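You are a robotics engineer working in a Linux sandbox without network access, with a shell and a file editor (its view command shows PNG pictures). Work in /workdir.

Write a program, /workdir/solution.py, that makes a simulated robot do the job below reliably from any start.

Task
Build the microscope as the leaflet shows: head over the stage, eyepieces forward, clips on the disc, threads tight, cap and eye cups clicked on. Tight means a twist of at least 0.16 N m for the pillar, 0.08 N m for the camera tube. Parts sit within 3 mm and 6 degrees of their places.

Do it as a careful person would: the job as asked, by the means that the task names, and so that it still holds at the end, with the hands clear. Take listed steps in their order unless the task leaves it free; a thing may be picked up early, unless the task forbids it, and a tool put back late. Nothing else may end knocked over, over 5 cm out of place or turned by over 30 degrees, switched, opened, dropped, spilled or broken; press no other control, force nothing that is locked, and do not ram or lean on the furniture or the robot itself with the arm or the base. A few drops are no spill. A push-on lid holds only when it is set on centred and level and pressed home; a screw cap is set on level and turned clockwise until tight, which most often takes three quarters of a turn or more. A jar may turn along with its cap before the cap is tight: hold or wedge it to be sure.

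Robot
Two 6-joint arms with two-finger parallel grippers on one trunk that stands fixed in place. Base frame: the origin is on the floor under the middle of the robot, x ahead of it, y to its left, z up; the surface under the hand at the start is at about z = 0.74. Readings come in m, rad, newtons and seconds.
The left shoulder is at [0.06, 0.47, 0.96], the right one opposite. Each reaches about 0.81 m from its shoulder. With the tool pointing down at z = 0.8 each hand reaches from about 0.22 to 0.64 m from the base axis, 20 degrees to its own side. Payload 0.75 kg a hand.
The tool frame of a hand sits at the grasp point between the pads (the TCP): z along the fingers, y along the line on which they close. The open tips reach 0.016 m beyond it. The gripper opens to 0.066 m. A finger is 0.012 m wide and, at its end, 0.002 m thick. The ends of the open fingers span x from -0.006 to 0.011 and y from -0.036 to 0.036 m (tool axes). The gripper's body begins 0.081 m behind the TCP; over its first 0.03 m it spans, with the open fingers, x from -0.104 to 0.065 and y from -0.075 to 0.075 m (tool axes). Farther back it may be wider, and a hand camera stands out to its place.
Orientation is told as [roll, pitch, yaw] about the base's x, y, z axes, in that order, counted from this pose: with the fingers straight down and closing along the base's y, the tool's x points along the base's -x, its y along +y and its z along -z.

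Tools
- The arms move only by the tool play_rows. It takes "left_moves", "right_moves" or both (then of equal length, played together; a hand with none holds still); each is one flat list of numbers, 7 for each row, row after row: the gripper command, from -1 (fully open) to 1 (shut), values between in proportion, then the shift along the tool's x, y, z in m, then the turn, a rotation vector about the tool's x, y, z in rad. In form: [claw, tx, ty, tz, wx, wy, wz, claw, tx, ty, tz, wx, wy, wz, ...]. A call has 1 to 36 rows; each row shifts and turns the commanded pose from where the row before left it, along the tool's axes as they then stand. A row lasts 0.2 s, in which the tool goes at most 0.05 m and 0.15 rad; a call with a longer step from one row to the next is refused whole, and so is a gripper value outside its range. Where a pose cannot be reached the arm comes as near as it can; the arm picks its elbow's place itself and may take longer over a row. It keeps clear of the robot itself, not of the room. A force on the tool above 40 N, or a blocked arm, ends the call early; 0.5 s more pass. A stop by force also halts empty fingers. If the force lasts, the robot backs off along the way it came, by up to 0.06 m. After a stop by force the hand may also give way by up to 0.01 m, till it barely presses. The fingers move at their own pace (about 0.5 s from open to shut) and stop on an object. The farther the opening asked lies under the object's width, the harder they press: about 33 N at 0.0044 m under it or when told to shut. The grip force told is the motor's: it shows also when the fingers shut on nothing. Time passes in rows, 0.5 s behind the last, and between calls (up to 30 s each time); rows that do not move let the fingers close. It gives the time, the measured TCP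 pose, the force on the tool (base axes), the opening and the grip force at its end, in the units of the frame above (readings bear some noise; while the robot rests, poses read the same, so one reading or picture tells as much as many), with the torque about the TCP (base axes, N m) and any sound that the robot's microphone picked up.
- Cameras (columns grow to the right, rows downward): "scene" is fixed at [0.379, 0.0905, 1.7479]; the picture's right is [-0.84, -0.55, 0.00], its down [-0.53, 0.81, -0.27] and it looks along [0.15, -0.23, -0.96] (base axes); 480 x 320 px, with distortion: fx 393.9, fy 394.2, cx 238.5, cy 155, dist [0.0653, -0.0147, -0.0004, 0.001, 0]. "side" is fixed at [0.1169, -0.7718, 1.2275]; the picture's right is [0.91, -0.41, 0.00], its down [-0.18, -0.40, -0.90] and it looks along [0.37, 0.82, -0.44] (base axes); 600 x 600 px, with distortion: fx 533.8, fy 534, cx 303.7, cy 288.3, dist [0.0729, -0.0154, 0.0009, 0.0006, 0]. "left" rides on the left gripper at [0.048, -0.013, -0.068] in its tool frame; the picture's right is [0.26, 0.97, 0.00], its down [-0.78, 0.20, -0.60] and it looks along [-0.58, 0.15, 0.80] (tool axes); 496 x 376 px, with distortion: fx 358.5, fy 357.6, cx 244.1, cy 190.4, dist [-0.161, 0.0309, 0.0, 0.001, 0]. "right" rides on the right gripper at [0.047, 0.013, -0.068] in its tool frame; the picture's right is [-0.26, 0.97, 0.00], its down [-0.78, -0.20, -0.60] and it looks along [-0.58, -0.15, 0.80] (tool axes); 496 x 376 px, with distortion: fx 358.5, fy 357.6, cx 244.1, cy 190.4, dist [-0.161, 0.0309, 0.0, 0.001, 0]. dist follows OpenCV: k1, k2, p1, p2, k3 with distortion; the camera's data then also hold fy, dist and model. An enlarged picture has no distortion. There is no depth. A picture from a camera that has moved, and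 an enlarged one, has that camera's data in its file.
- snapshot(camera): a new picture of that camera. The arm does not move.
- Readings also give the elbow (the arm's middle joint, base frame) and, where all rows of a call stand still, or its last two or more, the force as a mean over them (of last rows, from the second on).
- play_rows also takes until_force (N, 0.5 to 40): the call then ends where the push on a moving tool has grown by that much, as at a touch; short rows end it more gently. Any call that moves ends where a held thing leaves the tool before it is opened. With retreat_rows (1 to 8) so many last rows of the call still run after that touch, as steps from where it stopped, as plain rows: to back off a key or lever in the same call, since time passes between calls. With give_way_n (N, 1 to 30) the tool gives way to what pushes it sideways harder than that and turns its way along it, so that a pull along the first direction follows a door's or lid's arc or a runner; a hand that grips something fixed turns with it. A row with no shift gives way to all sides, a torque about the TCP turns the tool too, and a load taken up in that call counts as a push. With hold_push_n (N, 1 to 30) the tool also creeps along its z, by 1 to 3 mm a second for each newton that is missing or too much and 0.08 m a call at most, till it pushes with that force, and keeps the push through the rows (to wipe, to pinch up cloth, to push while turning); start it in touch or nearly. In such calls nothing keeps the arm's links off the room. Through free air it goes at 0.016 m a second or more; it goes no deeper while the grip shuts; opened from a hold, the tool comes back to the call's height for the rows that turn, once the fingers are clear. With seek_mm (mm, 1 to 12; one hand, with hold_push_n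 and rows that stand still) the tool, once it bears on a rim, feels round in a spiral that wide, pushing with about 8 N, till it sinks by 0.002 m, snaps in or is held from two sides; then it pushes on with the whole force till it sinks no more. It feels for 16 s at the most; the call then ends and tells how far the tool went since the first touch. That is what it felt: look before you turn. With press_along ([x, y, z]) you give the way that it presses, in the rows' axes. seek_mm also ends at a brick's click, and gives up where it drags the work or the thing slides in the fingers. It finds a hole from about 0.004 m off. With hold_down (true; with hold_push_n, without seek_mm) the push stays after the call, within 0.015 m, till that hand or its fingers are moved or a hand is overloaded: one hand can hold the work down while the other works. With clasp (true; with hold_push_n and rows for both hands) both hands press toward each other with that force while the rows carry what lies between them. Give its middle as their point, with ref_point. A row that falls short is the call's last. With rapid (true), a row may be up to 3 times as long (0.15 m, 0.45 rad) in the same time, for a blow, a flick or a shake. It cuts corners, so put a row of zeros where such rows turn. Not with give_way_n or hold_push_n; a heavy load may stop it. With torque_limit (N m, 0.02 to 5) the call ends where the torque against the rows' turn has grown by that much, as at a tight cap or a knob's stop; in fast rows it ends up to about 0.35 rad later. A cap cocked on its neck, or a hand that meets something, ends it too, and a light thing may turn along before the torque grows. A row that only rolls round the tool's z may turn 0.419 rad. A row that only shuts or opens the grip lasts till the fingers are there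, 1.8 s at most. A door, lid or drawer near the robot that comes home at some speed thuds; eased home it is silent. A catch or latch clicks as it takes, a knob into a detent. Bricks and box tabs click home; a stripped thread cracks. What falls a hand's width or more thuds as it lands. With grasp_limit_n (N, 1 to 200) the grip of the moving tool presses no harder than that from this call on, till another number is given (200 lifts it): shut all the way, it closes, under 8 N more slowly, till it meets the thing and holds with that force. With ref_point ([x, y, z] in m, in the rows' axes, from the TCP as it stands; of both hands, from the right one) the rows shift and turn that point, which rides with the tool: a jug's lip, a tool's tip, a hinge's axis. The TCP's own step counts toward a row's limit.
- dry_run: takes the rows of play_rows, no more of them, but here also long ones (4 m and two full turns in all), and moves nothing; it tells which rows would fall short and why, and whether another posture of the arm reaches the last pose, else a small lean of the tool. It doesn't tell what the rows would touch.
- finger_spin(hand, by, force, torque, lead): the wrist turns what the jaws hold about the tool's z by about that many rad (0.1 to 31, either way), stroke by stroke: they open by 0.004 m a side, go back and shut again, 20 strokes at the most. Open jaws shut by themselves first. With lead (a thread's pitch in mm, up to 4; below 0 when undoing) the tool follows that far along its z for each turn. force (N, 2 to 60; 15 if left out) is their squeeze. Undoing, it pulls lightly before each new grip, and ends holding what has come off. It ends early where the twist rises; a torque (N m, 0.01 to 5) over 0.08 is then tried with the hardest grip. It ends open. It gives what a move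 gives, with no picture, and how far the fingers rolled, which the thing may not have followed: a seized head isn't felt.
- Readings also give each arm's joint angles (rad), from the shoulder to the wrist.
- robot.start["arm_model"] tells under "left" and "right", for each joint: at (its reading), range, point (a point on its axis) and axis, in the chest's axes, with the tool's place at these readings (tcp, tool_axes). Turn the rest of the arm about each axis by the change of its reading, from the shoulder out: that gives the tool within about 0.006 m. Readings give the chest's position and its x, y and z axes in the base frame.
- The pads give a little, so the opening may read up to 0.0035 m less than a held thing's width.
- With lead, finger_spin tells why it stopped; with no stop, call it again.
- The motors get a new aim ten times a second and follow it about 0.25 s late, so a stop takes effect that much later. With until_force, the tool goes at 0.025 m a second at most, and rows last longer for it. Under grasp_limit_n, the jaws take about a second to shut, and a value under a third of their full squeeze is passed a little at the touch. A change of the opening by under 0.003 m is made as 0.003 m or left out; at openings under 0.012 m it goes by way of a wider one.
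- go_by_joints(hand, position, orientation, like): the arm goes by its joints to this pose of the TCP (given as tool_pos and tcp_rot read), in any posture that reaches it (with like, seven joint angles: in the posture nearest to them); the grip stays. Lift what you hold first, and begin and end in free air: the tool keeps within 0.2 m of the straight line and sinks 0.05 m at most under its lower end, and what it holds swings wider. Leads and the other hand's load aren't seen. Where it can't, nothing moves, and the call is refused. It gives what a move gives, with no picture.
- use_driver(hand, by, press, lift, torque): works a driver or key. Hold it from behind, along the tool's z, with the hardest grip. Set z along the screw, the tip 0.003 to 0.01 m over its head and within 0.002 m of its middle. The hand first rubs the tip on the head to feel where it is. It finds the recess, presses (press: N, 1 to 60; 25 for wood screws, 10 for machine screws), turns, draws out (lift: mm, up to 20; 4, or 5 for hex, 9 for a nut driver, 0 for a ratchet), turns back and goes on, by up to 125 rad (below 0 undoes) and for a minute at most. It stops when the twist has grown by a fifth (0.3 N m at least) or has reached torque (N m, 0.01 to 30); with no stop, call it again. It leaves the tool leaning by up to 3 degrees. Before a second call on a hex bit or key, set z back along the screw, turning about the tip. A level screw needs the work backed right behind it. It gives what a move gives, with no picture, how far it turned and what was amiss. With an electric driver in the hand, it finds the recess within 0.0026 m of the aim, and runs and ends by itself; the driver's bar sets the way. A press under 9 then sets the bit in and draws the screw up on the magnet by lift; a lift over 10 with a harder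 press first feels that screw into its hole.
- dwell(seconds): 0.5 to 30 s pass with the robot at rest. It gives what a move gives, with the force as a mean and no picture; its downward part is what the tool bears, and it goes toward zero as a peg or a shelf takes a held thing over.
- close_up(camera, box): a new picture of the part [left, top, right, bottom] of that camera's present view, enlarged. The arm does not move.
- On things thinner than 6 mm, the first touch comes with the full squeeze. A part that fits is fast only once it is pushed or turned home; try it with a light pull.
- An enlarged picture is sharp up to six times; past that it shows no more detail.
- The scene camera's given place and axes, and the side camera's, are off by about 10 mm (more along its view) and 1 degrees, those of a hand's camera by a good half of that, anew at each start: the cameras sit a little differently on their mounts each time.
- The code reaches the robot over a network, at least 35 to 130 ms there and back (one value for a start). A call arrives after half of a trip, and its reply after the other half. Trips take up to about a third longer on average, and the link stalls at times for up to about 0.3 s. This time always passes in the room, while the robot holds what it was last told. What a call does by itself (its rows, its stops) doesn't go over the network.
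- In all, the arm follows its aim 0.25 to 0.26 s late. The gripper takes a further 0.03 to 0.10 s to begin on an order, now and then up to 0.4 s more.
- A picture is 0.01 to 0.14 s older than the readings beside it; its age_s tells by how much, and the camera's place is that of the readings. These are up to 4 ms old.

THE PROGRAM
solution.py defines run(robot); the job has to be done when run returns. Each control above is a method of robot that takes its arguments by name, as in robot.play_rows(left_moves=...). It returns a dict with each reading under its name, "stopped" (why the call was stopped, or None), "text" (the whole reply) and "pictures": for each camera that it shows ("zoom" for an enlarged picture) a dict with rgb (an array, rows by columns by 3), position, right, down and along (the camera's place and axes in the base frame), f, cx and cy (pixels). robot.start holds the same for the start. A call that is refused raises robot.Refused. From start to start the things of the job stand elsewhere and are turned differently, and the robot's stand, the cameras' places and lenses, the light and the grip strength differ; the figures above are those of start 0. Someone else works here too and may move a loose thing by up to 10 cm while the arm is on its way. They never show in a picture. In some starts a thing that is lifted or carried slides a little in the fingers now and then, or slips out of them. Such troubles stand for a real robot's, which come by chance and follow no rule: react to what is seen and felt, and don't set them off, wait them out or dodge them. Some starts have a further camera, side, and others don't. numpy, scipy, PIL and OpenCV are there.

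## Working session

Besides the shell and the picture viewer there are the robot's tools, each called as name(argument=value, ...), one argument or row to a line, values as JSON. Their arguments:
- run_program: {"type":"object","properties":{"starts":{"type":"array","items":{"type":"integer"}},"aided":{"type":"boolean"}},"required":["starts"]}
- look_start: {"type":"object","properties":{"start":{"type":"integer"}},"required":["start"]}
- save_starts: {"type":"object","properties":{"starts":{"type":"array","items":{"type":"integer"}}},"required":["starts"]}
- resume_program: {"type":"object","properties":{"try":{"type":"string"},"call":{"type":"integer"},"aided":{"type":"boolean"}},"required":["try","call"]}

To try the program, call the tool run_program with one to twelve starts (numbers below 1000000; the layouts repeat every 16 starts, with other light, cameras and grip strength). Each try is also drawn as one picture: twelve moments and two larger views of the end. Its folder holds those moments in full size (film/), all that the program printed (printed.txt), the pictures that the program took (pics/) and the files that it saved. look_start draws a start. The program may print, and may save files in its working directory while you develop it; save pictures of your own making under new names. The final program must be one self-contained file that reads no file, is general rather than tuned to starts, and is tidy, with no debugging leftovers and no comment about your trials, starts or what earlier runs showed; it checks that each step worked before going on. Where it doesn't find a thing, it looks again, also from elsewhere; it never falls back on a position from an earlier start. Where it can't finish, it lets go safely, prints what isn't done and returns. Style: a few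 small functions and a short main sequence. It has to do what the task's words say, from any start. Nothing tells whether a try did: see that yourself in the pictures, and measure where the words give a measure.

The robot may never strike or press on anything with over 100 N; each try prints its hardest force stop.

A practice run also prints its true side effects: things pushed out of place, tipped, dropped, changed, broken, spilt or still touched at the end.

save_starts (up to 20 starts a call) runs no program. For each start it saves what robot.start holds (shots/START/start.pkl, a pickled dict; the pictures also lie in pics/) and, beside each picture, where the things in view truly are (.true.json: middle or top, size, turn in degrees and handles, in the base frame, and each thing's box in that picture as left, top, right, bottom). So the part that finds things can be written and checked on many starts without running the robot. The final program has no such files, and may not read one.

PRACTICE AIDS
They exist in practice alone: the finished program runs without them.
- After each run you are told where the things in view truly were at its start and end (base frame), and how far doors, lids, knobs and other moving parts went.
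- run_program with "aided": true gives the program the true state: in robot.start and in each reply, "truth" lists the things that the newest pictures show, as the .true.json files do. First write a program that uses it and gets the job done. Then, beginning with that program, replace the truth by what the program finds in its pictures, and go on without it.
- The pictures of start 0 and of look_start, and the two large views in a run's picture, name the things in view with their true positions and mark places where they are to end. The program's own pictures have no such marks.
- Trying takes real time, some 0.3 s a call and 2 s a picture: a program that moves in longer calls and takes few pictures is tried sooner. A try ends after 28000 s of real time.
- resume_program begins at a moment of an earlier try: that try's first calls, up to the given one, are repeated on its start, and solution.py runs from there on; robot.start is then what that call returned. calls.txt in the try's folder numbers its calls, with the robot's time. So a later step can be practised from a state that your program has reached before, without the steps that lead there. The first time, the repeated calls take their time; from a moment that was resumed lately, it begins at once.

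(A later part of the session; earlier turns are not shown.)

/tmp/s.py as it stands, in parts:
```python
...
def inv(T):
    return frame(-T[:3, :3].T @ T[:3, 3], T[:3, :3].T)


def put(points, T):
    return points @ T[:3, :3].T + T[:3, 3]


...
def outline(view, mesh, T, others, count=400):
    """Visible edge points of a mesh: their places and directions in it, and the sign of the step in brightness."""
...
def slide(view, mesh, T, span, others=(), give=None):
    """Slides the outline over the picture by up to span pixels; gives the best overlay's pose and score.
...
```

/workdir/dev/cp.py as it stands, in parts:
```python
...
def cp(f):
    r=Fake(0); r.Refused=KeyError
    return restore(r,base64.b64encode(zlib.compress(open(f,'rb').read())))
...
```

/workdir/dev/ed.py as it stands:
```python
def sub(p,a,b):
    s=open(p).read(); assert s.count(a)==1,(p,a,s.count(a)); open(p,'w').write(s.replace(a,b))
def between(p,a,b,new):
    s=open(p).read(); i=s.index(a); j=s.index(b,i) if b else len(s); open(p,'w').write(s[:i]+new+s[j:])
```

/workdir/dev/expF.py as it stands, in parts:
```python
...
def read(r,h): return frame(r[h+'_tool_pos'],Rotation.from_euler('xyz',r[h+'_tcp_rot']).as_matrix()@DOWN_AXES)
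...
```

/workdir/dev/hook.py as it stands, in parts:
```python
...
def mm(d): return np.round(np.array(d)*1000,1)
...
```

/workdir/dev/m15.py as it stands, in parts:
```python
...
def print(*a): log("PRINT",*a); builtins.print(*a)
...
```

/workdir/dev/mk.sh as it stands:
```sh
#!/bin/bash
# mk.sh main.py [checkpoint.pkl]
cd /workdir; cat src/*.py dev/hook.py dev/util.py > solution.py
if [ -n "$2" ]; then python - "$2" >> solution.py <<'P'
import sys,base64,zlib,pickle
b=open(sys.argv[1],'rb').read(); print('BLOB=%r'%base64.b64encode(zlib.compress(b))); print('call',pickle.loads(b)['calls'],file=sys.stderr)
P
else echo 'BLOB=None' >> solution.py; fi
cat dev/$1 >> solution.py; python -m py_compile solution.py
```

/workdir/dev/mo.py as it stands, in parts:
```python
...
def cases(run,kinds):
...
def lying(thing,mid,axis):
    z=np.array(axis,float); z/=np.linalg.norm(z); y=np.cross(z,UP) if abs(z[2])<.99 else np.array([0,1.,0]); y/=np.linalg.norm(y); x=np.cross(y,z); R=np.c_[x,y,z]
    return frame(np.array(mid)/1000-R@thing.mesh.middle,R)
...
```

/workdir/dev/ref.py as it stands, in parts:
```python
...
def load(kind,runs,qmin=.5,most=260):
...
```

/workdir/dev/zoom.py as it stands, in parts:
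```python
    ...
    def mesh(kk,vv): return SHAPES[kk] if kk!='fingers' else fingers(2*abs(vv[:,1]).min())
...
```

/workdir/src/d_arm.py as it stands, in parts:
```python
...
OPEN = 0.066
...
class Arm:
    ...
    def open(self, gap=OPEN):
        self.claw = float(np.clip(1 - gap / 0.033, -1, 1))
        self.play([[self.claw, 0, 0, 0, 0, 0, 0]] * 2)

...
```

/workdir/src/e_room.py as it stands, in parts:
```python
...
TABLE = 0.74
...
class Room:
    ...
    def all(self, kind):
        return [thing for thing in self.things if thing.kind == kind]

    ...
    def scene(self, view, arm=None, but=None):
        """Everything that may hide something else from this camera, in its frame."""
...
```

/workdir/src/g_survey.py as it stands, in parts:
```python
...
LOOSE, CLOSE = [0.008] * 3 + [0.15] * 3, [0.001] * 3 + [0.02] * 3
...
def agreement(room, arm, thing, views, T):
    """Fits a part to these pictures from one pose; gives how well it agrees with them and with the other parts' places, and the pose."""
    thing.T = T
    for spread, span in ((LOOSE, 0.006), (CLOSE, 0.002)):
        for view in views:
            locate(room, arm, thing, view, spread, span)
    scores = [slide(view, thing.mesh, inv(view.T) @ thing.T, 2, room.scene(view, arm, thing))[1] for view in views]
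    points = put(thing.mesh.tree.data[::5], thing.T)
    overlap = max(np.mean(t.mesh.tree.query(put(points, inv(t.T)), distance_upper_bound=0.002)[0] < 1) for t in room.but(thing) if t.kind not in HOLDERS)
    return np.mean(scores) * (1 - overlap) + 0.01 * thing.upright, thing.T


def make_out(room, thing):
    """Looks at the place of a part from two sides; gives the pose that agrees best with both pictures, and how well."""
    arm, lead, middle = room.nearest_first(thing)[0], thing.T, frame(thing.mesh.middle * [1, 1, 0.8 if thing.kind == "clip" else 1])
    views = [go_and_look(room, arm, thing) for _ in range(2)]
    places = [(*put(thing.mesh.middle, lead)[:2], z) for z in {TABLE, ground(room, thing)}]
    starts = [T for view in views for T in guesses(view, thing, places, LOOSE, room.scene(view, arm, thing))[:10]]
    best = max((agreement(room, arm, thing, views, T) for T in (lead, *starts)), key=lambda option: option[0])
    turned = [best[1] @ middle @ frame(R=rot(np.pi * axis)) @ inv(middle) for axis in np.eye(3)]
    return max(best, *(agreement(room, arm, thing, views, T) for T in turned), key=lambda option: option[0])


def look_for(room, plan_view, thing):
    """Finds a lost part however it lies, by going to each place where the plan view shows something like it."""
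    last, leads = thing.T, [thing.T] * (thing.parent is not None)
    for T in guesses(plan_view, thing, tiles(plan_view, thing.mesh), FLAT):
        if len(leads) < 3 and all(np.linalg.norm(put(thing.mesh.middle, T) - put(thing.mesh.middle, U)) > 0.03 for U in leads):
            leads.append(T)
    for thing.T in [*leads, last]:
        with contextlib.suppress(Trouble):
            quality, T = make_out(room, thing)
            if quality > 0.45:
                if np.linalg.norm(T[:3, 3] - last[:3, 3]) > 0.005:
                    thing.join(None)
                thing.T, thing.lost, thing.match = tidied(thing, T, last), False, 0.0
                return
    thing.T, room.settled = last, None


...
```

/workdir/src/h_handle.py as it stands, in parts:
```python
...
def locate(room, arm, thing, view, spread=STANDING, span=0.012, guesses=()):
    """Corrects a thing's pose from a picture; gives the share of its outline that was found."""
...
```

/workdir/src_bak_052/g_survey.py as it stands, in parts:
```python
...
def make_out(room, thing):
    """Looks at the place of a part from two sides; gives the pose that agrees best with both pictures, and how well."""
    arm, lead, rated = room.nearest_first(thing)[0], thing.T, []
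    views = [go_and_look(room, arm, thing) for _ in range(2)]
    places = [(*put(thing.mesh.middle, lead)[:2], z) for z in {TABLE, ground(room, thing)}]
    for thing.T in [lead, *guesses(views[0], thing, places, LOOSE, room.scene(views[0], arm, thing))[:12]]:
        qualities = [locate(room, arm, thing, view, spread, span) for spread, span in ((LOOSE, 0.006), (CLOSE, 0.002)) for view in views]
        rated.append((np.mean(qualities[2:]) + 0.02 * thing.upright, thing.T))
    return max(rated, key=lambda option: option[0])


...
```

```bash
cd /workdir && cat > /tmp/e8.py <<'E'
exec(open('dev/ed.py').read())
G='src/g_survey.py'
sub(G,'''    for spread, span in ((LOOSE, 0.006), (CLOSE, 0.002)):
        for view in views:
            locate(room, arm, thing, view, spread, span)
    scores = [slide(view, thing.mesh, inv(view.T) @ thing.T, 2, room.scene(view, arm, thing))[1] for view in views]
''','''    qualities = [locate(room, arm, thing, view, spread, span) for spread, span in ((LOOSE, 0.006), (CLOSE, 0.002)) for view in views]
''')
sub(G,'return np.mean(scores) * (1 - overlap) + 0.01 * thing.upright','return np.mean(qualities[2:]) * (1 - overlap) + 0.02 * thing.upright')
sub(G,'for axis in np.eye(3)]','for axis in np.eye(3) if thing.kind in ("tube", "clip")]')
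sub(G,'return max(best, *(agreement(room, arm, thing, views, T) for T in turned), key','return max([best] + [agreement(room, arm, thing, views, T) for T in turned], key')
E
python /tmp/e8.py; cat > dev/t.py <<'E'
import sys; sys.argv=['x']
__name__='x'
exec(open('/workdir/dev/mo.py').read())
_ag=agreement
def agreement(room,arm,t,vs,T):
    q,U=_ag(room,arm,t,vs,T); n=[len(outline(v,t.mesh,inv(v.T)@U,room.scene(v,arm,t))[0]) for v in vs]; n0=[len(outline(v,t.mesh,inv(v.T)@U,[])[0]) for v in vs]
    s=[slide(v,t.mesh,inv(v.T)@U,2,room.scene(v,arm,t))[1] for v in vs]
    ROWS.append((q,'q%.2f s%.2f %.2f n%s of %s %s z%s x%s low%.0f'%(q,*s,n,n0,mm(put(t.mesh.middle,U)).round(),U[:3,2].round(1),U[:3,0].round(1),1e3*(put(t.mesh.v,U)[:,2].min()-TABLE)))); return q,U
log=lambda *a:0
for run in ('052_start45','052_start46','052_start47'):
    for f,kind,mid,axis,vs,tag in list(cases(run,['clip']))[:1]:
        room=cp(f); t=min(room.all(kind),key=lambda t:np.linalg.norm(t.T[:2,3]-mid[:2]/1000)-t.lost); t.T=lying(t,mid,axis); it=iter(vs); go_and_look=lambda *a:next(it)
        for a in room.arms: a.gap=OPEN; a.held=None
        ROWS=[]; make_out(room,t); print(tag); [print('  ',r[1]) for r in sorted(ROWS)[::-1][:7]]
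E
python dev/t.py | sed 's/  */ /g'
```

```text
45 c329 TRUE [330. 38. 759.] tilt 0
 q0.62 s0.59 0.90 n[53, 67] of [147, 174] [322. 28. 756.] z[-0. 0. 1.] x[-0.3 1. -0. ] low6
 q0.61 s0.61 0.92 n[50, 69] of [141, 175] [326. 29. 756.] z[-0. 0.1 1. ] x[ 0. 1. -0.1] low6
 q0.61 s0.62 0.88 n[52, 69] of [144, 173] [326. 29. 756.] z[-0. 0. 1.] x[ 0. 1. -0.] low6
 q0.55 s0.56 0.77 n[55, 81] of [98, 172] [318. -0. 757.] z[-0. 0. 1.] x[-0.5 -0.9 0. ] low6
 q0.50 s0.62 0.91 n[36, 34] of [141, 186] [326. 45. 755.] z[0. 0. 1.] x[-0.3 -1. 0. ] low4
 q0.46 s0.48 0.96 n[55, 60] of [147, 161] [328. 28. 752.] z[-0. 0.1 1. ] x[-0. 1. -0.1] low4
 q0.46 s0.21 0.79 n[127, 159] of [146, 171] [308. 16. 755.] z[-0. -0. -1.] x[-1. 0.1 0. ] low4
46 c120 TRUE [396. -49. 757.] tilt 159
 q0.66 s0.46 0.53 n[86, 74] of [178, 138] [386. -49. 756.] z[-0.1 0.1 -1. ] x[-1. 0.2 0.1] low3
 q0.65 s0.47 0.52 n[81, 72] of [177, 137] [387. -48. 755.] z[-0. 0.1 -1. ] x[-1. 0.2 0. ] low3
 q0.60 s0.48 0.51 n[84, 77] of [176, 140] [386. -49. 756.] z[-0. 0.1 -1. ] x[-1. 0.2 0. ] low4
 q0.60 s0.46 0.53 n[86, 74] of [174, 138] [386. -49. 756.] z[-0.1 0.1 -1. ] x[-1. 0.2 0.1] low3
 q0.55 s0.47 0.38 n[125, 129] of [168, 164] [380. -48. 757.] z[-0. 0.1 -1. ] x[ 1. -0.2 -0. ] low6
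 q0.54 s0.39 0.45 n[156, 147] of [177, 159] [382. -49. 758.] z[ 0.3 -0. -1. ] x[-0.9 0.3 -0.3] low11
 q0.54 s0.47 0.38 n[124, 130] of [166, 163] [380. -48. 756.] z[-0. 0.1 -1. ] x[ 1. -0.2 -0. ] low6
47 c355 TRUE [333. 36. 761.] tilt 90
 q0.47 s0.31 0.50 n[64, 58] of [167, 157] [356. 45. 750.] z[-0.1 0.2 1. ] x[-0.2 0.9 -0.2] low2
 q0.46 s0.23 1.49 n[35, 25] of [168, 143] [362. 47. 753.] z[ 0. -0. 1.] x[ 0.3 -1. -0. ] low2
 q0.46 s0.22 1.49 n[37, 25] of [171, 153] [357. 47. 753.] z[ 0. -0. 1.] x[ 0. -1. -0.] low2
 q0.45 s0.31 0.47 n[14, 15] of [156, 143] [354. 6. 746.] z[-0.3 -1. -0. ] x[-1. 0.3 -0. ] low0
 q0.44 s0.54 0.32 n[18, 17] of [169, 147] [357. 23. 751.] z[-0. 0. -1.] x[-0.3 -1. 0. ] low0
 q0.44 s0.21 1.50 n[37, 26] of [172, 158] [353. 47. 753.] z[ 0. -0. 1.] x[-0.3 -1. -0. ] low2
 q0.42 s0.67 0.29 n[27, 31] of [115, 117] [348. 28. 745.] z[-0.5 0.9 -0. ] x[-0. 0. 1.] low-18
```

```bash
cd /workdir && cat > /tmp/e9.py <<'E'
exec(open('dev/ed.py').read())
G='src/g_survey.py'
sub(G,'LOOSE, room.scene(view, arm, thing))[:10]]','LOOSE, room.scene(view, arm, thing)[-1:])[:8]]')
sub(G,'''    return np.mean(qualities[2:]) * (1 - overlap)''','''    shown, whole = (sum(len(outline(view, thing.mesh, inv(view.T) @ thing.T, room.scene(view, arm, thing)[first:])[0]) for view in views) for first in (0, -1))
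    return np.mean(qualities[2:]) * (1 - overlap) * np.sqrt(shown / (whole + 1))''')
E
python /tmp/e9.py; (OUT=pics/m2.png python dev/mo.py 052_start44,052_start46,052_start47 cap cup camera eyepiece collar pillar disc > /tmp/f2.txt 2>&1 & python dev/mo.py 052_start44,052_start45,052_start46,052_start47 tube clip >/tmp/f1.txt 2>&1;  OUT=pics/m2.png python dev/mo.py 052_start45 cap camera eyepiece collar pillar >>/tmp/f1.txt 2>&1; wait); cat /tmp/f1.txt /tmp/f2.txt | sed 's/  */ /g; s/\[[^]]*\] tilt/tilt/' | cut -c1-140
```

```text
tube q0.71 [ 374.7 -210.8 754.5] tilt 90 44 c273 TRUE [ 364. -210. 755.] tilt 90 11s
clip q0.75 [359.5 -45.3 761.5] tilt 157 44 c594 TRUE [348. -46. 762.] tilt 158 7s
clip q0.74 [371.7 -50.1 762.1] tilt 159 44 c655 TRUE [361. -50. 762.] tilt 158 8s
tube q0.42 [ 430.9 -186.3 749. ] tilt 140 44 c731 TRUE [ 362. -216. 755.] tilt 90 9s
clip q0.59 [309.4 16. 757.8] tilt 1 45 c329 TRUE [330. 38. 759.] tilt 0 7s
tube q0.70 [ 363.7 -162.4 760.6] tilt 0 45 c703 TRUE [ 382. -142. 762.] tilt 0 9s
clip q0.65 [383.1 -48.7 758.1] tilt 165 46 c120 TRUE [396. -49. 757.] tilt 159 8s
tube q0.58 [ 414.1 -142.4 775.5] tilt 87 46 c517 TRUE [ 427. -143. 777.] tilt 88 12s
tube q0.63 [ 373.9 -162.8 761.5] tilt 1 47 c120 TRUE [ 364. -153. 762.] tilt 0 9s
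clip q0.63 [345.4 25.2 760.1] tilt 92 47 c355 TRUE [333. 36. 761.] tilt 90 7s
clip q0.56 [344.7 25.9 761.4] tilt 92 47 c380 TRUE [333. 36. 761.] tilt 90 7s
collar q0.56 [287. -59.8 755.4] tilt 46 45 c105 TRUE [307. -38. 759.] tilt 133 6s
eyepiece q0.50 [398.9 30.1 751.6] tilt 89 45 c190 TRUE [419. 51. 755.] tilt 90 10s
cap q0.25 [ 597.5 -343.9 754.8] tilt 62 45 c407 TRUE [ 206. -200. 748.] tilt 0 5s
cap q0.53 [603.1 199.3 754.8] tilt 45 45 c425 TRUE [ 206. -200. 748.] tilt 0 5s
pillar q0.68 [666.1 21.4 753.9] tilt 91 45 c593 TRUE [688. 40. 754.] tilt 90 7s
camera q0.56 [ 550.4 -183.5 763.3] tilt 179 45 c782 TRUE [ 571. -163. 765.] tilt 180 7s
cap q0.68 [303.4 -6.8 752. ] tilt 91 44 c120 TRUE [293. -7. 753.] tilt 90 7s
disc q0.83 [367.1 138.6 743. ] tilt 1 44 c194 TRUE [359. 140. 744.] tilt 0 4s
pillar q0.52 [586.8 28.3 753.5] tilt 89 44 c349 TRUE [581. 15. 754.] tilt 90 8s
pillar q0.63 [590.5 15.5 752.2] tilt 90 44 c365 TRUE [581. 15. 754.] tilt 90 8s
camera q0.75 [ 652.5 -211.6 758.2] tilt 90 44 c435 TRUE [ 641. -211. 760.] tilt 90 6s
collar q0.83 [282.7 -47.6 746.7] tilt 1 44 c510 TRUE [272. -48. 747.] tilt 0 6s
cup q0.65 [ 430.2 -185.6 746.3] tilt 178 44 c725 TRUE [ 420. -186. 748.] tilt 180 8s
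eyepiece q0.29 [362.3 -70.2 760.1] tilt 43 44 c814 TRUE [ 347. -136. 765.] tilt 0 10s
eyepiece q0.45 [635.5 223.6 759.1] tilt 136 44 c844 TRUE [ 347. -136. 765.] tilt 0 7s
disc q0.85 [281.4 88.3 742.5] tilt 1 46 c196 TRUE [294. 88. 744.] tilt 0 4s
cup q0.54 [ 356.3 -195.8 747.3] tilt 175 46 c277 TRUE [ 370. -197. 750.] tilt 173 9s
collar q0.71 [264. -56.3 745.4] tilt 1 46 c351 TRUE [277. -58. 747.] tilt 0 6s
pillar q0.71 [600.4 18.1 772.1] tilt 83 46 c432 TRUE [613. 18. 772.] tilt 83 10s
eyepiece q0.18 [345.7 -79.8 773.6] tilt 85 46 c595 TRUE [343. -84. 777.] tilt 0 9s
eyepiece q0.47 [604.6 222.2 749.1] tilt 87 46 c625 TRUE [343. -84. 777.] tilt 0 8s
eyepiece q0.44 [602.2 221.5 748.7] tilt 87 46 c653 TRUE [343. -84. 777.] tilt 0 7s
pillar q0.64 [646.3 107.8 753.9] tilt 91 47 c201 TRUE [634. 120. 755.] tilt 90 9s
collar q0.77 [304.1 -39. 746.8] tilt 1 47 c276 TRUE [293. -30. 747.] tilt 0 6s
camera q0.64 [ 743.9 -101.9 761. ] tilt 180 47 c468 6s
eyepiece q0.25 [352.8 -1.2 777. ] tilt 83 47 c538 10s
eyepiece q0.58 [331.5 -50.2 754.6] tilt 89 47 c574 8s
disc q0.92 [318.7 12.7 752.8] tilt 21 47 c648 4s
collar q0.61 [293.8 -44.3 746.2] tilt 1 47 c656 5s
cap q0.80 [ 278.8 -103.7 747. ] tilt 178 47 c738 5s
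cap q0.61 [ 343.4 -170.8 749.8] tilt 90 47 c794 5s
cup q0.58 [ 361.5 -268.8 746.9] tilt 2 47 c800 8s
cup q0.66 [ 361.8 -266.2 745.1] tilt 2 47 c806 8s
eyepiece q0.32 [286.1 -56.4 777.3] tilt 180 47 c854 9s
cap q0.70 [282.5 -99.1 751.9] tilt 90 47 c872 5s
cup q0.57 [ 372.8 -199.7 746.2] tilt 179 47 c988 8s
```

```bash
cd /workdir && cat > /tmp/e10.py <<'E'
exec(open('dev/ed.py').read())
G='src/g_survey.py'
sub(G,'''        if len(leads) < 3 and all(np.linalg.norm(put(thing.mesh.middle, T) - put(thing.mesh.middle, U)) > 0.03 for U in leads):
''','''        ours = room.settled is not None or T[1, 3] < room.left_edge
        if ours and len(leads) < 3 and all(np.linalg.norm(put(thing.mesh.middle, T) - put(thing.mesh.middle, U)) > 0.03 for U in leads):
''')
sub(G,'if quality > 0.45:','if quality > 0.44:')
E
python /tmp/e10.py; (timeout 500 python dev/dry.py 9 3 > /tmp/f1.txt 2>&1 & timeout 500 python dev/dry.py 2 12 > /tmp/f2.txt 2>&1; wait); cat /tmp/f1.txt /tmp/f2.txt | cut -c1-600; bash dev/mk.sh m14.py; free -m
```

```text
9 | dis R30^(1.2) | cli L30^(1.2) | cli R20^(1.1) | pil L60^>[ov 1.1 -0.9]@0,150 lean12 R50^(1.5)[ov -2.6 0.2]@0,72 lean19 | col L30^> R50(1.5) | arm R20^> R55^(2.2)[ov -1.4 0.6] | cap R20^> R50(1.2) | hea raise1.84 haul90/t29(23) L10>[ov 0.6 -0.3]@12,70 raise0.51 haul30/t9(20) R25(2.4)[ov -0.6 1.1]@17,72 turn(-20,-35) | tub R40^(1.2) | cam R50^(1.0) | eye R10(0.7) | eye R0(0.7) | cup R20^(0.9) | cup R0(0.7) 74s
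3 | dis R30^(1.0) | cli L30^(1.3) | cli R20^(0.9) | pil L70^>[ov 1.1 -2.4]@0,120 R50^(1.0)@0,72 | col R30^(2.5) | arm R45^(1.3) | cap R30^(2.0) | hea L15>[ov 1.6 -1.0]@12,70 raise1.47 haul70/t14(16) R20(0.8)[ov -0.1 0.0]@12,70 turn(-19,-43) | tub R40^(1.0) | cam R50^(0.9) | eye R20^(0.9) | eye R0(0.7) | cup R30^(0.9) | cup R20^(0.7) 60s
2 | dis L30^(1.2) | cli L30^(1.0) | cli L40^(1.6) | pil L60^(1.4)[ov 0.8 -0.2]@0,150 lean13 | col L40(3.1) | arm R30^> L50(1.9)[ov 1.0 0.5] !!focus arm: no free way for the left arm lean17 L50^(2.3)[ov -3.1 0.6] lean18 | cap R20^> L50f(1.2) | hea L25(2.4)[ov 1.4 1.1]@17,72 raise1.32 haul70/t25(13) turn(19,35) | tub L30^(1.8) | cam R50^(2.6) | eye L0(0.7) | eye L10(0.8) | cup R40^(1.2) | cup R40^(0.9) 65s
12 | dis R30^(0.9) | cli R10(1.1) | cli R10^(0.8) | pil L60^>[ov 0.0 0.2]@0,120 R50^(0.8)@0,72 lean18 | col R30^(2.0) | arm R40^(1.3) | cap R30^(1.4) | hea L10^>[ov 1.0 -1.3]@12,70 raise0.89 haul50/t9(25) R15(0.7)[ov 0.4 -0.3]@12,70 haul20/t14(20) turn(-20,-19) | tub R30^(0.9) | cam R40^(0.8) | eye R10^(0.7) | eye R10^(0.6) | cup R30^(0.7) | cup R10^(0.6) 58s
               total        used        free      shared  buff/cache   available
Mem:            3984         394        3322          13         514        3590
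Swap:              0           0           0
```

run_program(
  starts=[48,49,50,51,52,53,54,55],
  aided=true,
)

```text
start 48: the program ran to its end; ended at 2161 s after 1618 calls; force stops 0; side effects: none; picture: runs/053_start48/film.png
truly, at the start (base frame, m): microscope base middle [0.542, -0.057, 0.759], turned -98.0 degrees; stage disc middle [0.267, 0.121, 0.744], turned -103.0 degrees; stage clip middle [0.347, -0.005, 0.759], turned 173.0 degrees; stage clip middle [0.342, -0.051, 0.759], turned 173.0 degrees; stop collar middle [0.233, -0.045, 0.747], turned -81.0 degrees; focus arm middle [0.561, -0.221, 0.766], turned -92.0 degrees; microscope head middle [0.575, 0.101, 0.8], turned -93.0 degrees; eyepiece middle [0.351, -0.11, 0.765], turned -97.0 degrees; eyepiece middle [0.343, -0.17, 0.765], turned -97.0 degrees; microscope camera middle [0.72, -0.243, 0.767], turned -67.0 degrees; pillar middle [0.717, 0.069, 0.837], turned -96.0 degrees; pillar cap middle [0.266, 0.01, 0.748], turned -94.0 degrees; eye cup middle [0.237, -0.198, 0.748], turned -116.0 degrees; eye cup middle [0.309, -0.253, 0.748], turned -84.0 degrees; camera tube middle [0.416, -0.245, 0.762], turned -88.0 degrees; eyepiece rest middle [0.353, -0.091, 0.748], turned -97.0 degrees
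truly, at the end (base frame, m): microscope base middle [0.542, -0.058, 0.759], turned -98.0 degrees; stage disc middle [0.515, -0.054, 0.766], turned -141.0 degrees; stage clip middle [0.508, -0.094, 0.774], turned 82.0 degrees; stage clip middle [0.521, -0.014, 0.774], turned -98.0 degrees; stop collar middle [0.614, -0.069, 0.859], turned 116.0 degrees; focus arm middle [0.558, -0.06, 0.891], turned -99.0 degrees; microscope head middle [0.503, -0.052, 0.895], turned -98.0 degrees; eyepiece middle [0.473, -0.017, 0.949], turned -24.0 degrees; eyepiece middle [0.464, -0.077, 0.949], turned 92.0 degrees; microscope camera middle [0.528, -0.055, 0.978], turned -103.0 degrees; pillar middle [0.613, -0.069, 0.856], turned 122.0 degrees; pillar cap middle [0.613, -0.069, 0.946], turned 138.0 degrees; eye cup middle [0.453, -0.075, 0.969], turned 174.0 degrees; eye cup middle [0.461, -0.015, 0.969], turned -112.0 degrees; camera tube middle [0.529, -0.055, 0.949], turned -141.0 degrees; screw pot middle [0.506, 0.697, 0.752], turned -90.0 degrees
left eye cup: the cup does not hang right in the hand
The microscope is built.
FINAL  dis(1 0 0) cli(-1 0 0 y0) cli(1 0 0 y0) col(1 -1 -1) arm(0 -1 -3 y-1) hea(0 1 -3 y0) eye(-1 1 -3 t31) eye(-2 0 -3 t31) cam(-2 1 -2) pil(0 -1 0) cap(0 -1 0) cup(-2 1 -2 t31) cup(-2 1 -2 t31) tub(-1 1 -2)

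start 49: the program ran to its end; ended at 2777 s after 1708 calls; force stops 0; side effects: none; picture: runs/053_start49/film.png
truly, at the start (base frame, m): microscope base middle [0.524, -0.073, 0.759], turned -98.0 degrees; stage disc middle [0.261, 0.073, 0.744], turned -101.0 degrees; stage clip middle [0.35, 0.07, 0.759], turned 172.0 degrees; stage clip middle [0.344, 0.024, 0.759], turned 172.0 degrees; stop collar middle [0.258, -0.046, 0.747], turned -76.0 degrees; focus arm middle [0.556, -0.23, 0.766], turned -90.0 degrees; microscope head middle [0.52, 0.101, 0.8], turned -120.0 degrees; eyepiece middle [0.352, -0.035, 0.765], turned -98.0 degrees; eyepiece middle [0.344, -0.095, 0.765], turned -98.0 degrees; microscope camera middle [0.713, -0.249, 0.767], turned -106.0 degrees; pillar middle [0.643, 0.116, 0.837], turned -65.0 degrees; pillar cap middle [0.229, -0.137, 0.748], turned -74.0 degrees; eye cup middle [0.29, -0.16, 0.748], turned -97.0 degrees; eye cup middle [0.242, -0.232, 0.748], turned -103.0 degrees; camera tube middle [0.373, -0.177, 0.762], turned -86.0 degrees; eyepiece rest middle [0.354, -0.016, 0.748], turned -98.0 degrees
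truly, at the end (base frame, m): microscope base middle [0.525, -0.073, 0.759], turned -98.0 degrees; stage disc middle [0.497, -0.069, 0.766], turned -157.0 degrees; stage clip middle [0.491, -0.109, 0.774], turned 85.0 degrees; stage clip middle [0.503, -0.03, 0.774], turned -98.0 degrees; stop collar middle [0.596, -0.083, 0.859], turned -164.0 degrees; focus arm middle [0.541, -0.076, 0.891], turned -98.0 degrees; microscope head middle [0.486, -0.069, 0.895], turned -97.0 degrees; eyepiece middle [0.455, -0.035, 0.949], turned -71.0 degrees; eyepiece middle [0.447, -0.095, 0.949], turned -171.0 degrees; microscope camera middle [0.511, -0.072, 0.978], turned -143.0 degrees; pillar middle [0.596, -0.083, 0.856], turned 167.0 degrees; pillar cap middle [0.596, -0.083, 0.946], turned 175.0 degrees; eye cup middle [0.388, -0.206, 0.757], turned 93.0 degrees; eye cup middle [0.443, -0.034, 0.969], turned 175.0 degrees; camera tube middle [0.511, -0.072, 0.949], turned -154.0 degrees; pot lid middle [0.475, 0.75, 0.744], turned -90.0 degrees
focus arm: the arm is not where it was
right eye cup: the cup does not hang right in the hand
right eye cup: the cup does not hang right in the hand
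right eye cup: the cup does not hang right in the hand
right eye cup: the cup was not found
right eye cup: the cup was not found
right eye cup: the cup was not found
Not finished: gave up at the right eye cup. Only these steps are done: stage disc, left stage clip, right stage clip, pillar, stop collar, focus arm, pillar cap, head, camera tube, camera, left eyepiece, right eyepiece, left eye cup.
FINAL  dis(0 0 0) cli(0 0 0 y3) cli(0 -1 0 y0) col(0 0 -1) arm(0 -1 -3 y0) hea(0 -1 -3 y1) eye(-2 -2 -3 t31) eye(-1 -3 -3 t31) cam(-1 -1 -2) pil(0 0 0) cap(0 0 0) cup(-33 -121 -214 t78) cup(-3 -3 -2 t31) tub(-1 -1 -2)

start 50: the program ran to its end; ended at 1041 s after 752 calls; force stops 0; side effects: none; picture: runs/053_start50/film.png
truly, at the start (base frame, m): microscope base middle [0.555, 0.049, 0.759], turned -87.0 degrees; stage disc middle [0.246, 0.183, 0.744], turned -77.0 degrees; stage clip middle [0.381, 0.217, 0.759], turned 164.0 degrees; stage clip middle [0.368, 0.173, 0.759], turned 164.0 degrees; stop collar middle [0.264, 0.054, 0.747], turned -88.0 degrees; focus arm middle [0.51, -0.115, 0.766], turned -99.0 degrees; microscope head middle [0.603, 0.208, 0.8], turned -77.0 degrees; eyepiece middle [0.367, 0.113, 0.765], turned -106.0 degrees; eyepiece middle [0.351, 0.055, 0.765], turned -106.0 degrees; microscope camera middle [0.659, -0.112, 0.767], turned -71.0 degrees; pillar middle [0.74, 0.156, 0.837], turned -89.0 degrees; pillar cap middle [0.372, -0.144, 0.748], turned -69.0 degrees; eye cup middle [0.251, -0.154, 0.748], turned -62.0 degrees; eye cup middle [0.313, -0.092, 0.748], turned -84.0 degrees; camera tube middle [0.321, -0.028, 0.762], turned -119.0 degrees; eyepiece rest middle [0.373, 0.132, 0.748], turned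 -106.0 degrees
truly, at the end (base frame, m): microscope base middle [0.558, 0.054, 0.759], turned -84.0 degrees; stage disc middle [0.53, 0.051, 0.766], turned 34.0 degrees; stage clip middle [0.534, 0.011, 0.774], turned 96.0 degrees; stage clip middle [0.526, 0.091, 0.774], turned -84.0 degrees; focus arm middle [0.575, 0.075, 0.891], turned -104.0 degrees; microscope head middle [0.655, 0.196, 0.8], turned -77.0 degrees; eyepiece middle [0.367, 0.112, 0.765], turned -106.0 degrees; eyepiece middle [0.35, 0.054, 0.765], turned -106.0 degrees; microscope camera middle [0.659, -0.112, 0.767], turned -71.0 degrees; pillar middle [0.629, 0.061, 0.856], turned -85.0 degrees; pillar cap middle [0.629, 0.061, 0.946], turned -33.0 degrees; eye cup middle [0.251, -0.154, 0.748], turned -62.0 degrees; eye cup middle [0.313, -0.092, 0.748], turned -84.0 degrees; camera tube middle [0.321, -0.028, 0.762], turned -119.0 degrees; main camera middle [0.508, 0.726, 0.754], turned -90.0 degrees; screw pot middle [0.506, 0.797, 0.752], turned -90.0 degrees
head: no hand can bring the head to its place
head: no hand can bring the head to its place
head: no hand can bring the head to its place
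head: no hand can bring the head to its place
head: no hand can bring the head to its place
head: no hand can bring the head to its place
Not finished: gave up at the head. Only these steps are done: stage disc, left stage clip, right stage clip, pillar, stop collar, focus arm, pillar cap.
FINAL  dis(0 0 0) cli(0 0 0 y0) cli(0 0 0 y0) col(-1 0 -1) arm(0 0 -2 y-20) hea(151 132 -98 y7) eye(-111 48 -187) eye(-134 -8 -187) cam(96 -176 -213) pil(-1 0 0) cap(-1 0 0) cup(-243 -145 -223) cup(-175 -90 -223) tub(-232 -57 -189)

start 51: the program ran to its end; ended at 2073 s after 1460 calls; force stops 0; side effects: none; picture: runs/053_start51/film.png
truly, at the start (base frame, m): microscope base middle [0.508, -0.062, 0.759], turned -101.0 degrees; stage disc middle [0.287, 0.139, 0.744], turned -108.0 degrees; stage clip middle [0.328, 0.02, 0.759], turned 177.0 degrees; stage clip middle [0.326, -0.026, 0.759], turned 177.0 degrees; stop collar middle [0.26, -0.063, 0.747], turned -106.0 degrees; focus arm middle [0.534, -0.22, 0.766], turned -100.0 degrees; microscope head middle [0.537, 0.109, 0.8], turned -91.0 degrees; eyepiece middle [0.338, -0.085, 0.765], turned -93.0 degrees; eyepiece middle [0.335, -0.145, 0.765], turned -93.0 degrees; microscope camera middle [0.7, -0.177, 0.767], turned -55.0 degrees; pillar middle [0.717, 0.062, 0.837], turned -106.0 degrees; pillar cap middle [0.234, -0.138, 0.748], turned -85.0 degrees; eye cup middle [0.237, -0.234, 0.748], turned -80.0 degrees; eye cup middle [0.295, -0.246, 0.748], turned -91.0 degrees; camera tube middle [0.408, -0.259, 0.762], turned -84.0 degrees; eyepiece rest middle [0.34, -0.065, 0.748], turned -93.0 degrees
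truly, at the end (base frame, m): microscope base middle [0.508, -0.062, 0.759], turned -101.0 degrees; stage disc middle [0.48, -0.057, 0.766], turned 150.0 degrees; stage clip middle [0.473, -0.096, 0.774], turned 79.0 degrees; stage clip middle [0.489, -0.018, 0.774], turned -100.0 degrees; stop collar middle [0.579, -0.076, 0.859], turned 114.0 degrees; focus arm middle [0.524, -0.066, 0.891], turned -101.0 degrees; microscope head middle [0.47, -0.055, 0.895], turned -101.0 degrees; eyepiece middle [0.441, -0.019, 0.949], turned -28.0 degrees; eyepiece middle [0.43, -0.078, 0.948], turned -89.0 degrees; microscope camera middle [0.495, -0.06, 0.978], turned -95.0 degrees; pillar middle [0.579, -0.076, 0.856], turned 17.0 degrees; pillar cap middle [0.579, -0.076, 0.946], turned 128.0 degrees; eye cup middle [0.418, -0.076, 0.968], turned -161.0 degrees; eye cup middle [0.429, -0.017, 0.968], turned 81.0 degrees; camera tube middle [0.495, -0.06, 0.949], turned 177.0 degrees; pot lid middle [0.475, 0.75, 0.744], turned -90.0 degrees
The microscope is built.
FINAL  dis(0 0 0) cli(0 0 0 y0) cli(1 -1 0 y-1) col(0 0 -1) arm(0 -1 -3 y0) hea(1 0 -4 y0) eye(-1 -1 -3 t31) eye(-1 -1 -4 t31) cam(0 -1 -2) pil(0 0 0) cap(0 0 0) cup(-2 -1 -3 t31) cup(-2 -1 -3 t31) tub(0 -1 -2)

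start 52: the program ran to its end; ended at 2207 s after 1540 calls; force stops 0; side effects: none; picture: runs/053_start52/film.png
truly, at the start (base frame, m): microscope base middle [0.507, -0.052, 0.759], turned -94.0 degrees; stage disc middle [0.266, 0.066, 0.744], turned -88.0 degrees; stage clip middle [0.339, 0.054, 0.759], turned 174.0 degrees; stage clip middle [0.335, 0.008, 0.759], turned 174.0 degrees; stop collar middle [0.266, -0.06, 0.747], turned -91.0 degrees; focus arm middle [0.532, -0.208, 0.766], turned -76.0 degrees; microscope head middle [0.523, 0.112, 0.8], turned -93.0 degrees; eyepiece middle [0.345, -0.051, 0.765], turned -96.0 degrees; eyepiece middle [0.339, -0.111, 0.765], turned -96.0 degrees; microscope camera middle [0.656, -0.223, 0.767], turned -93.0 degrees; pillar middle [0.661, 0.095, 0.837], turned -53.0 degrees; pillar cap middle [0.359, -0.184, 0.748], turned -83.0 degrees; eye cup middle [0.239, -0.165, 0.748], turned -67.0 degrees; eye cup middle [0.253, -0.246, 0.748], turned -98.0 degrees; camera tube middle [0.367, -0.259, 0.762], turned -97.0 degrees; logic board middle [0.53, 0.22, 0.753], turned -90.0 degrees
truly, at the end (base frame, m): microscope base middle [0.511, -0.051, 0.759], turned -94.0 degrees; stage disc middle [0.483, -0.049, 0.766], turned -137.0 degrees; stage clip middle [0.48, -0.089, 0.774], turned 86.0 degrees; stage clip middle [0.486, -0.01, 0.774], turned -92.0 degrees; stop collar middle [0.583, -0.056, 0.859], turned 94.0 degrees; focus arm middle [0.526, -0.052, 0.891], turned -94.0 degrees; microscope head middle [0.471, -0.048, 0.896], turned -94.0 degrees; eyepiece middle [0.439, -0.016, 0.949], turned -40.0 degrees; eyepiece middle [0.435, -0.076, 0.949], turned 174.0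 degrees; microscope camera middle [0.497, -0.051, 0.979], turned -67.0 degrees; pillar middle [0.582, -0.056, 0.856], turned -56.0 degrees; pillar cap middle [0.582, -0.056, 0.946], turned 138.0 degrees; eye cup middle [0.427, -0.016, 0.969], turned -139.0 degrees; eye cup middle [0.423, -0.075, 0.969], turned -159.0 degrees; camera tube middle [0.497, -0.05, 0.95], turned 140.0 degrees; pot lid middle [0.475, 0.75, 0.744], turned -90.0 degrees
right eye cup: the cup does not hang right in the hand
The microscope is built.
FINAL  dis(0 0 0) cli(0 0 0 y0) cli(0 -1 0 y-2) col(0 0 -1) arm(-1 0 -3 y0) hea(-1 0 -3 y0) eye(-1 0 -3 t31) eye(-1 0 -3 t31) cam(-1 -1 -2) pil(-1 0 0) cap(-1 0 0) cup(-2 -1 -2 t31) cup(-2 0 -2 t31) tub(-1 0 -2)

start 53: the program ran to its end; ended at 2095 s after 1600 calls; force stops 0; side effects: none; picture: runs/053_start53/film.png
truly, at the start (base frame, m): microscope base middle [0.553, -0.079, 0.759], turned -89.0 degrees; stage disc middle [0.267, 0.085, 0.744], turned -102.0 degrees; stage clip middle [0.327, 0.028, 0.759], turned -175.0 degrees; stage clip middle [0.332, -0.017, 0.759], turned -175.0 degrees; stop collar middle [0.236, -0.045, 0.747], turned -109.0 degrees; focus arm middle [0.562, -0.223, 0.766], turned -100.0 degrees; microscope head middle [0.459, 0.081, 0.8], turned -72.0 degrees; eyepiece middle [0.353, -0.074, 0.765], turned -85.0 degrees; eyepiece middle [0.358, -0.134, 0.765], turned -85.0 degrees; microscope camera middle [0.686, -0.232, 0.767], turned -87.0 degrees; pillar middle [0.659, 0.053, 0.837], turned -90.0 degrees; pillar cap middle [0.261, -0.137, 0.748], turned -79.0 degrees; eye cup middle [0.228, -0.203, 0.748], turned -93.0 degrees; eye cup middle [0.293, -0.22, 0.748], turned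 -70.0 degrees; camera tube middle [0.402, -0.25, 0.762], turned -75.0 degrees; eyepiece rest middle [0.351, -0.054, 0.748], turned -85.0 degrees
truly, at the end (base frame, m): microscope base middle [0.55, -0.083, 0.759], turned -92.0 degrees; stage disc middle [0.522, -0.082, 0.766], turned -150.0 degrees; stage clip middle [0.521, -0.122, 0.774], turned 88.0 degrees; stage clip middle [0.523, -0.042, 0.774], turned -93.0 degrees; stop collar middle [0.622, -0.086, 0.859], turned 133.0 degrees; focus arm middle [0.566, -0.083, 0.891], turned -93.0 degrees; microscope head middle [0.51, -0.081, 0.895], turned -93.0 degrees; eyepiece middle [0.477, -0.049, 0.949], turned -52.0 degrees; eyepiece middle [0.474, -0.109, 0.949], turned -94.0 degrees; microscope camera middle [0.536, -0.082, 0.978], turned -75.0 degrees; pillar middle [0.622, -0.086, 0.856], turned 147.0 degrees; pillar cap middle [0.622, -0.086, 0.946], turned -154.0 degrees; eye cup middle [0.462, -0.108, 0.969], turned -154.0 degrees; eye cup middle [0.465, -0.049, 0.968], turned 69.0 degrees; camera tube middle [0.536, -0.082, 0.949], turned -138.0 degrees; pot lid middle [0.475, 0.75, 0.744], turned -90.0 degrees
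The microscope is built.
FINAL  dis(0 0 0) cli(0 1 0 y0) cli(0 0 0 y1) col(0 0 -1) arm(0 0 -3 y-1) hea(-1 0 -3 y-1) eye(-1 1 -3 t31) eye(-2 1 -3 t31) cam(-1 1 -2) pil(0 0 0) cap(0 0 0) cup(-3 2 -2 t31) cup(-2 1 -3 t31) tub(-1 1 -2)

start 54: the program ran to its end; ended at 2171 s after 1606 calls; force stops 0; side effects: none; picture: runs/053_start54/film.png
truly, at the start (base frame, m): microscope base middle [0.537, -0.032, 0.759], turned -93.0 degrees; stage disc middle [0.33, 0.13, 0.744], turned -80.0 degrees; stage clip middle [0.328, 0.056, 0.759], turned 177.0 degrees; stage clip middle [0.325, 0.01, 0.759], turned 177.0 degrees; stop collar middle [0.242, -0.044, 0.747], turned -101.0 degrees; focus arm middle [0.548, -0.248, 0.766], turned -90.0 degrees; microscope head middle [0.564, 0.115, 0.8], turned -90.0 degrees; eyepiece middle [0.338, -0.049, 0.765], turned -93.0 degrees; eyepiece middle [0.334, -0.109, 0.765], turned -93.0 degrees; microscope camera middle [0.669, -0.257, 0.767], turned -87.0 degrees; pillar middle [0.699, 0.088, 0.837], turned -93.0 degrees; pillar cap middle [0.231, 0.013, 0.748], turned -80.0 degrees; eye cup middle [0.25, -0.149, 0.748], turned -70.0 degrees; eye cup middle [0.253, -0.212, 0.748], turned -64.0 degrees; camera tube middle [0.408, -0.2, 0.762], turned -124.0 degrees; eyepiece rest middle [0.339, -0.029, 0.748], turned -93.0 degrees
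truly, at the end (base frame, m): microscope base middle [0.536, -0.033, 0.759], turned -93.0 degrees; stage disc middle [0.509, -0.031, 0.766], turned -83.0 degrees; stage clip middle [0.506, -0.071, 0.774], turned 86.0 degrees; stage clip middle [0.511, 0.01, 0.774], turned -93.0 degrees; stop collar middle [0.608, -0.036, 0.859], turned 147.0 degrees; focus arm middle [0.552, -0.034, 0.891], turned -93.0 degrees; microscope head middle [0.497, -0.031, 0.896], turned -93.0 degrees; eyepiece middle [0.464, 0.0, 0.949], turned 180.0 degrees; eyepiece middle [0.461, -0.06, 0.949], turned 73.0 degrees; microscope camera middle [0.523, -0.033, 0.979], turned -74.0 degrees; pillar middle [0.608, -0.037, 0.856], turned 158.0 degrees; pillar cap middle [0.608, -0.037, 0.946], turned 142.0 degrees; eye cup middle [0.452, 0.001, 0.969], turned -160.0 degrees; eye cup middle [0.449, -0.059, 0.969], turned -137.0 degrees; camera tube middle [0.523, -0.033, 0.95], turned 173.0 degrees; main camera middle [0.508, 0.626, 0.754], turned -90.0 degrees
head: the head does not go in
The microscope is built.
FINAL  dis(1 1 0) cli(0 1 0 y-1) cli(1 1 0 y0) col(0 1 -1) arm(0 0 -3 y0) hea(0 0 -3 y0) eye(-1 -1 -3 t31) eye(0 -1 -3 t31) cam(0 -1 -2) pil(0 0 0) cap(0 0 0) cup(-2 0 -2 t31) cup(-2 -1 -2 t31) tub(0 -1 -2)

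start 55: the program ran to its end; ended at 2200 s after 1617 calls; force stops 1, the hardest at 40 N; side effects: none; picture: runs/053_start55/film.png
truly, at the start (base frame, m): microscope base middle [0.486, -0.08, 0.759], turned -91.0 degrees; stage disc middle [0.271, 0.138, 0.744], turned -119.0 degrees; stage clip middle [0.324, 0.03, 0.759], turned 180.0 degrees; stage clip middle [0.324, -0.016, 0.759], turned 180.0 degrees; stop collar middle [0.237, -0.048, 0.747], turned -93.0 degrees; focus arm middle [0.534, -0.235, 0.766], turned -93.0 degrees; microscope head middle [0.544, 0.064, 0.8], turned -84.0 degrees; eyepiece middle [0.34, -0.074, 0.765], turned -90.0 degrees; eyepiece middle [0.34, -0.134, 0.765], turned -90.0 degrees; microscope camera middle [0.678, -0.151, 0.767], turned -72.0 degrees; pillar middle [0.671, 0.012, 0.837], turned -106.0 degrees; pillar cap middle [0.225, -0.135, 0.748], turned -100.0 degrees; eye cup middle [0.233, -0.196, 0.748], turned -98.0 degrees; eye cup middle [0.33, -0.239, 0.748], turned -68.0 degrees; camera tube middle [0.416, -0.198, 0.762], turned -85.0 degrees; eyepiece rest middle [0.34, -0.054, 0.748], turned -90.0 degrees
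truly, at the end (base frame, m): microscope base middle [0.483, -0.084, 0.759], turned -92.0 degrees; stage disc middle [0.455, -0.082, 0.766], turned -104.0 degrees; stage clip middle [0.453, -0.123, 0.774], turned 88.0 degrees; stage clip middle [0.457, -0.042, 0.774], turned -93.0 degrees; stop collar middle [0.555, -0.087, 0.859], turned 127.0 degrees; focus arm middle [0.499, -0.084, 0.891], turned -93.0 degrees; microscope head middle [0.444, -0.082, 0.895], turned -92.0 degrees; eyepiece middle [0.41, -0.051, 0.948], turned -79.0 degrees; eyepiece middle [0.408, -0.111, 0.948], turned -132.0 degrees; microscope camera middle [0.469, -0.082, 0.978], turned -133.0 degrees; pillar middle [0.555, -0.087, 0.856], turned -138.0 degrees; pillar cap middle [0.555, -0.087, 0.946], turned 123.0 degrees; eye cup middle [0.398, -0.05, 0.968], turned 70.0 degrees; eye cup middle [0.396, -0.111, 0.968], turned -26.0 degrees; camera tube middle [0.469, -0.082, 0.949], turned 139.0 degrees; pot lid middle [0.475, 0.75, 0.744], turned -90.0 degrees
stage disc: the disc is not where it was
left eye cup: the cup does not hang right in the hand
right eye cup: the cup does not hang right in the hand
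right eye cup: no free way for the right arm
The microscope is built.
FINAL  dis(0 1 0) cli(-1 0 0 y0) cli(1 1 0 y1) col(0 0 -1) arm(0 0 -3 y-1) hea(0 1 -4 y0) eye(-1 0 -4 t31) eye(-1 0 -4 t31) cam(-1 2 -2) pil(0 0 0) cap(0 0 0) cup(-2 1 -3 t31) cup(-2 0 -3 t31) tub(-1 2 -2)
```

View /workdir/runs/053_start51/film.png

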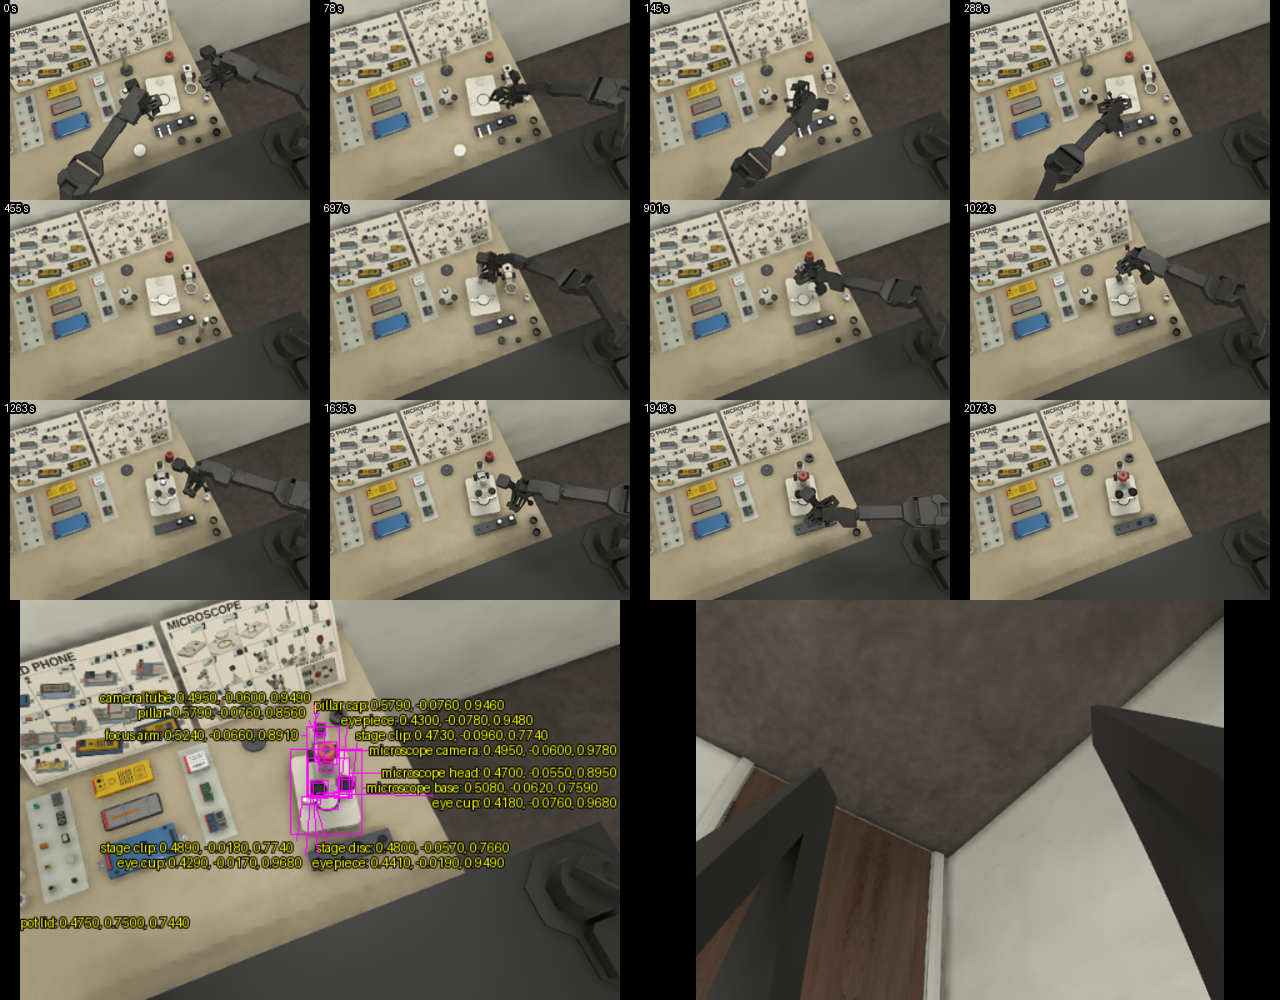

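```bash
cd /workdir; ls runs/053_start51 | grep -v "^[vo][0-9]\|^cp_"; ls runs/053_start51/film; python - <<'E'
import json,glob
f=glob.glob('shots/0/pics/*scene*.true.json')[0]; j=json.load(open(f)); j=j if isinstance(j,list) else j
print(json.dumps(j)[:1800])
E
```

```text
calls.txt
film
film.png
log.txt
pics
printed.txt
solution.py
trace.pkl
views.pkl
00_0s.png
01_78s.png
02_145s.png
03_288s.png
04_455s.png
05_697s.png
06_901s.png
07_1022s.png
08_1263s.png
09_1635s.png
10_1948s.png
11_2073s.png
{"time_s": 0.0, "things": [{"name": "microscope base", "centre": [0.542, -0.057, 0.759], "size": [0.15, 0.21, 0.039], "yaw": -98.0, "tilt": 0, "foot_top_z": [0.74, 0.779], "box": [170, 134, 265, 226]}, {"name": "stage disc", "centre": [0.267, 0.121, 0.744], "size": [0.056, 0.056, 0.009], "yaw": -103.0, "tilt": 0, "foot_top_z": [0.74, 0.749], "box": [260, 291, 277, 314]}, {"name": "stage clip", "centre": [0.347, -0.005, 0.759], "size": [0.044, 0.013, 0.022], "yaw": 173.0, "tilt": 0, "foot_top_z": [0.748, 0.77], "box": [263, 231, 279, 245]}, {"name": "stage clip", "centre": [0.342, -0.051, 0.759], "size": [0.044, 0.013, 0.022], "yaw": 173.0, "tilt": 0, "foot_top_z": [0.748, 0.77], "box": [275, 216, 291, 231]}, {"name": "stop collar", "centre": [0.233, -0.045, 0.747], "size": [0.038, 0.038, 0.014], "yaw": -81.0, "tilt": 0, "foot_top_z": [0.74, 0.754], "box": [311, 242, 322, 252]}, {"name": "focus arm", "centre": [0.561, -0.221, 0.766], "size": [0.072, 0.152, 0.052], "yaw": -92.0, "tilt": 0, "foot_top_z": [0.74, 0.792], "box": [219, 100, 272, 147]}, {"name": "microscope head", "centre": [0.575, 0.101, 0.8], "size": [0.096, 0.09, 0.119], "yaw": -93.0, "tilt": 0, "foot_top_z": [0.74, 0.859], "box": [146, 201, 191, 246]}, {"name": "eyepiece", "centre": [0.351, -0.11, 0.765], "size":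 [0.03, 0.03, 0.043], "yaw": -97.0, "tilt": 0, "foot_top_z": [0.744, 0.787], "box": [286, 195, 300, 207]}, {"name": "eyepiece", "centre": [0.343, -0.17, 0.765], "size": [0.03, 0.03, 0.043], "yaw": -97.0, "tilt": 0, "foot_top_z": [0.744, 0.787], "box": [301, 177, 314, 190]}, {"name": "microscope camera", "centre": [0.72, -0.243, 0.767], "size": [0.04, 0.04, 0.05], "yaw": -67.0, "tilt": 0, "foot_top_z": [0.742, 0.792], "box": [193, 75, 209, 94]}, {"name": "pillar", "centre": [0.717, 0.069, 0.837], "si
```

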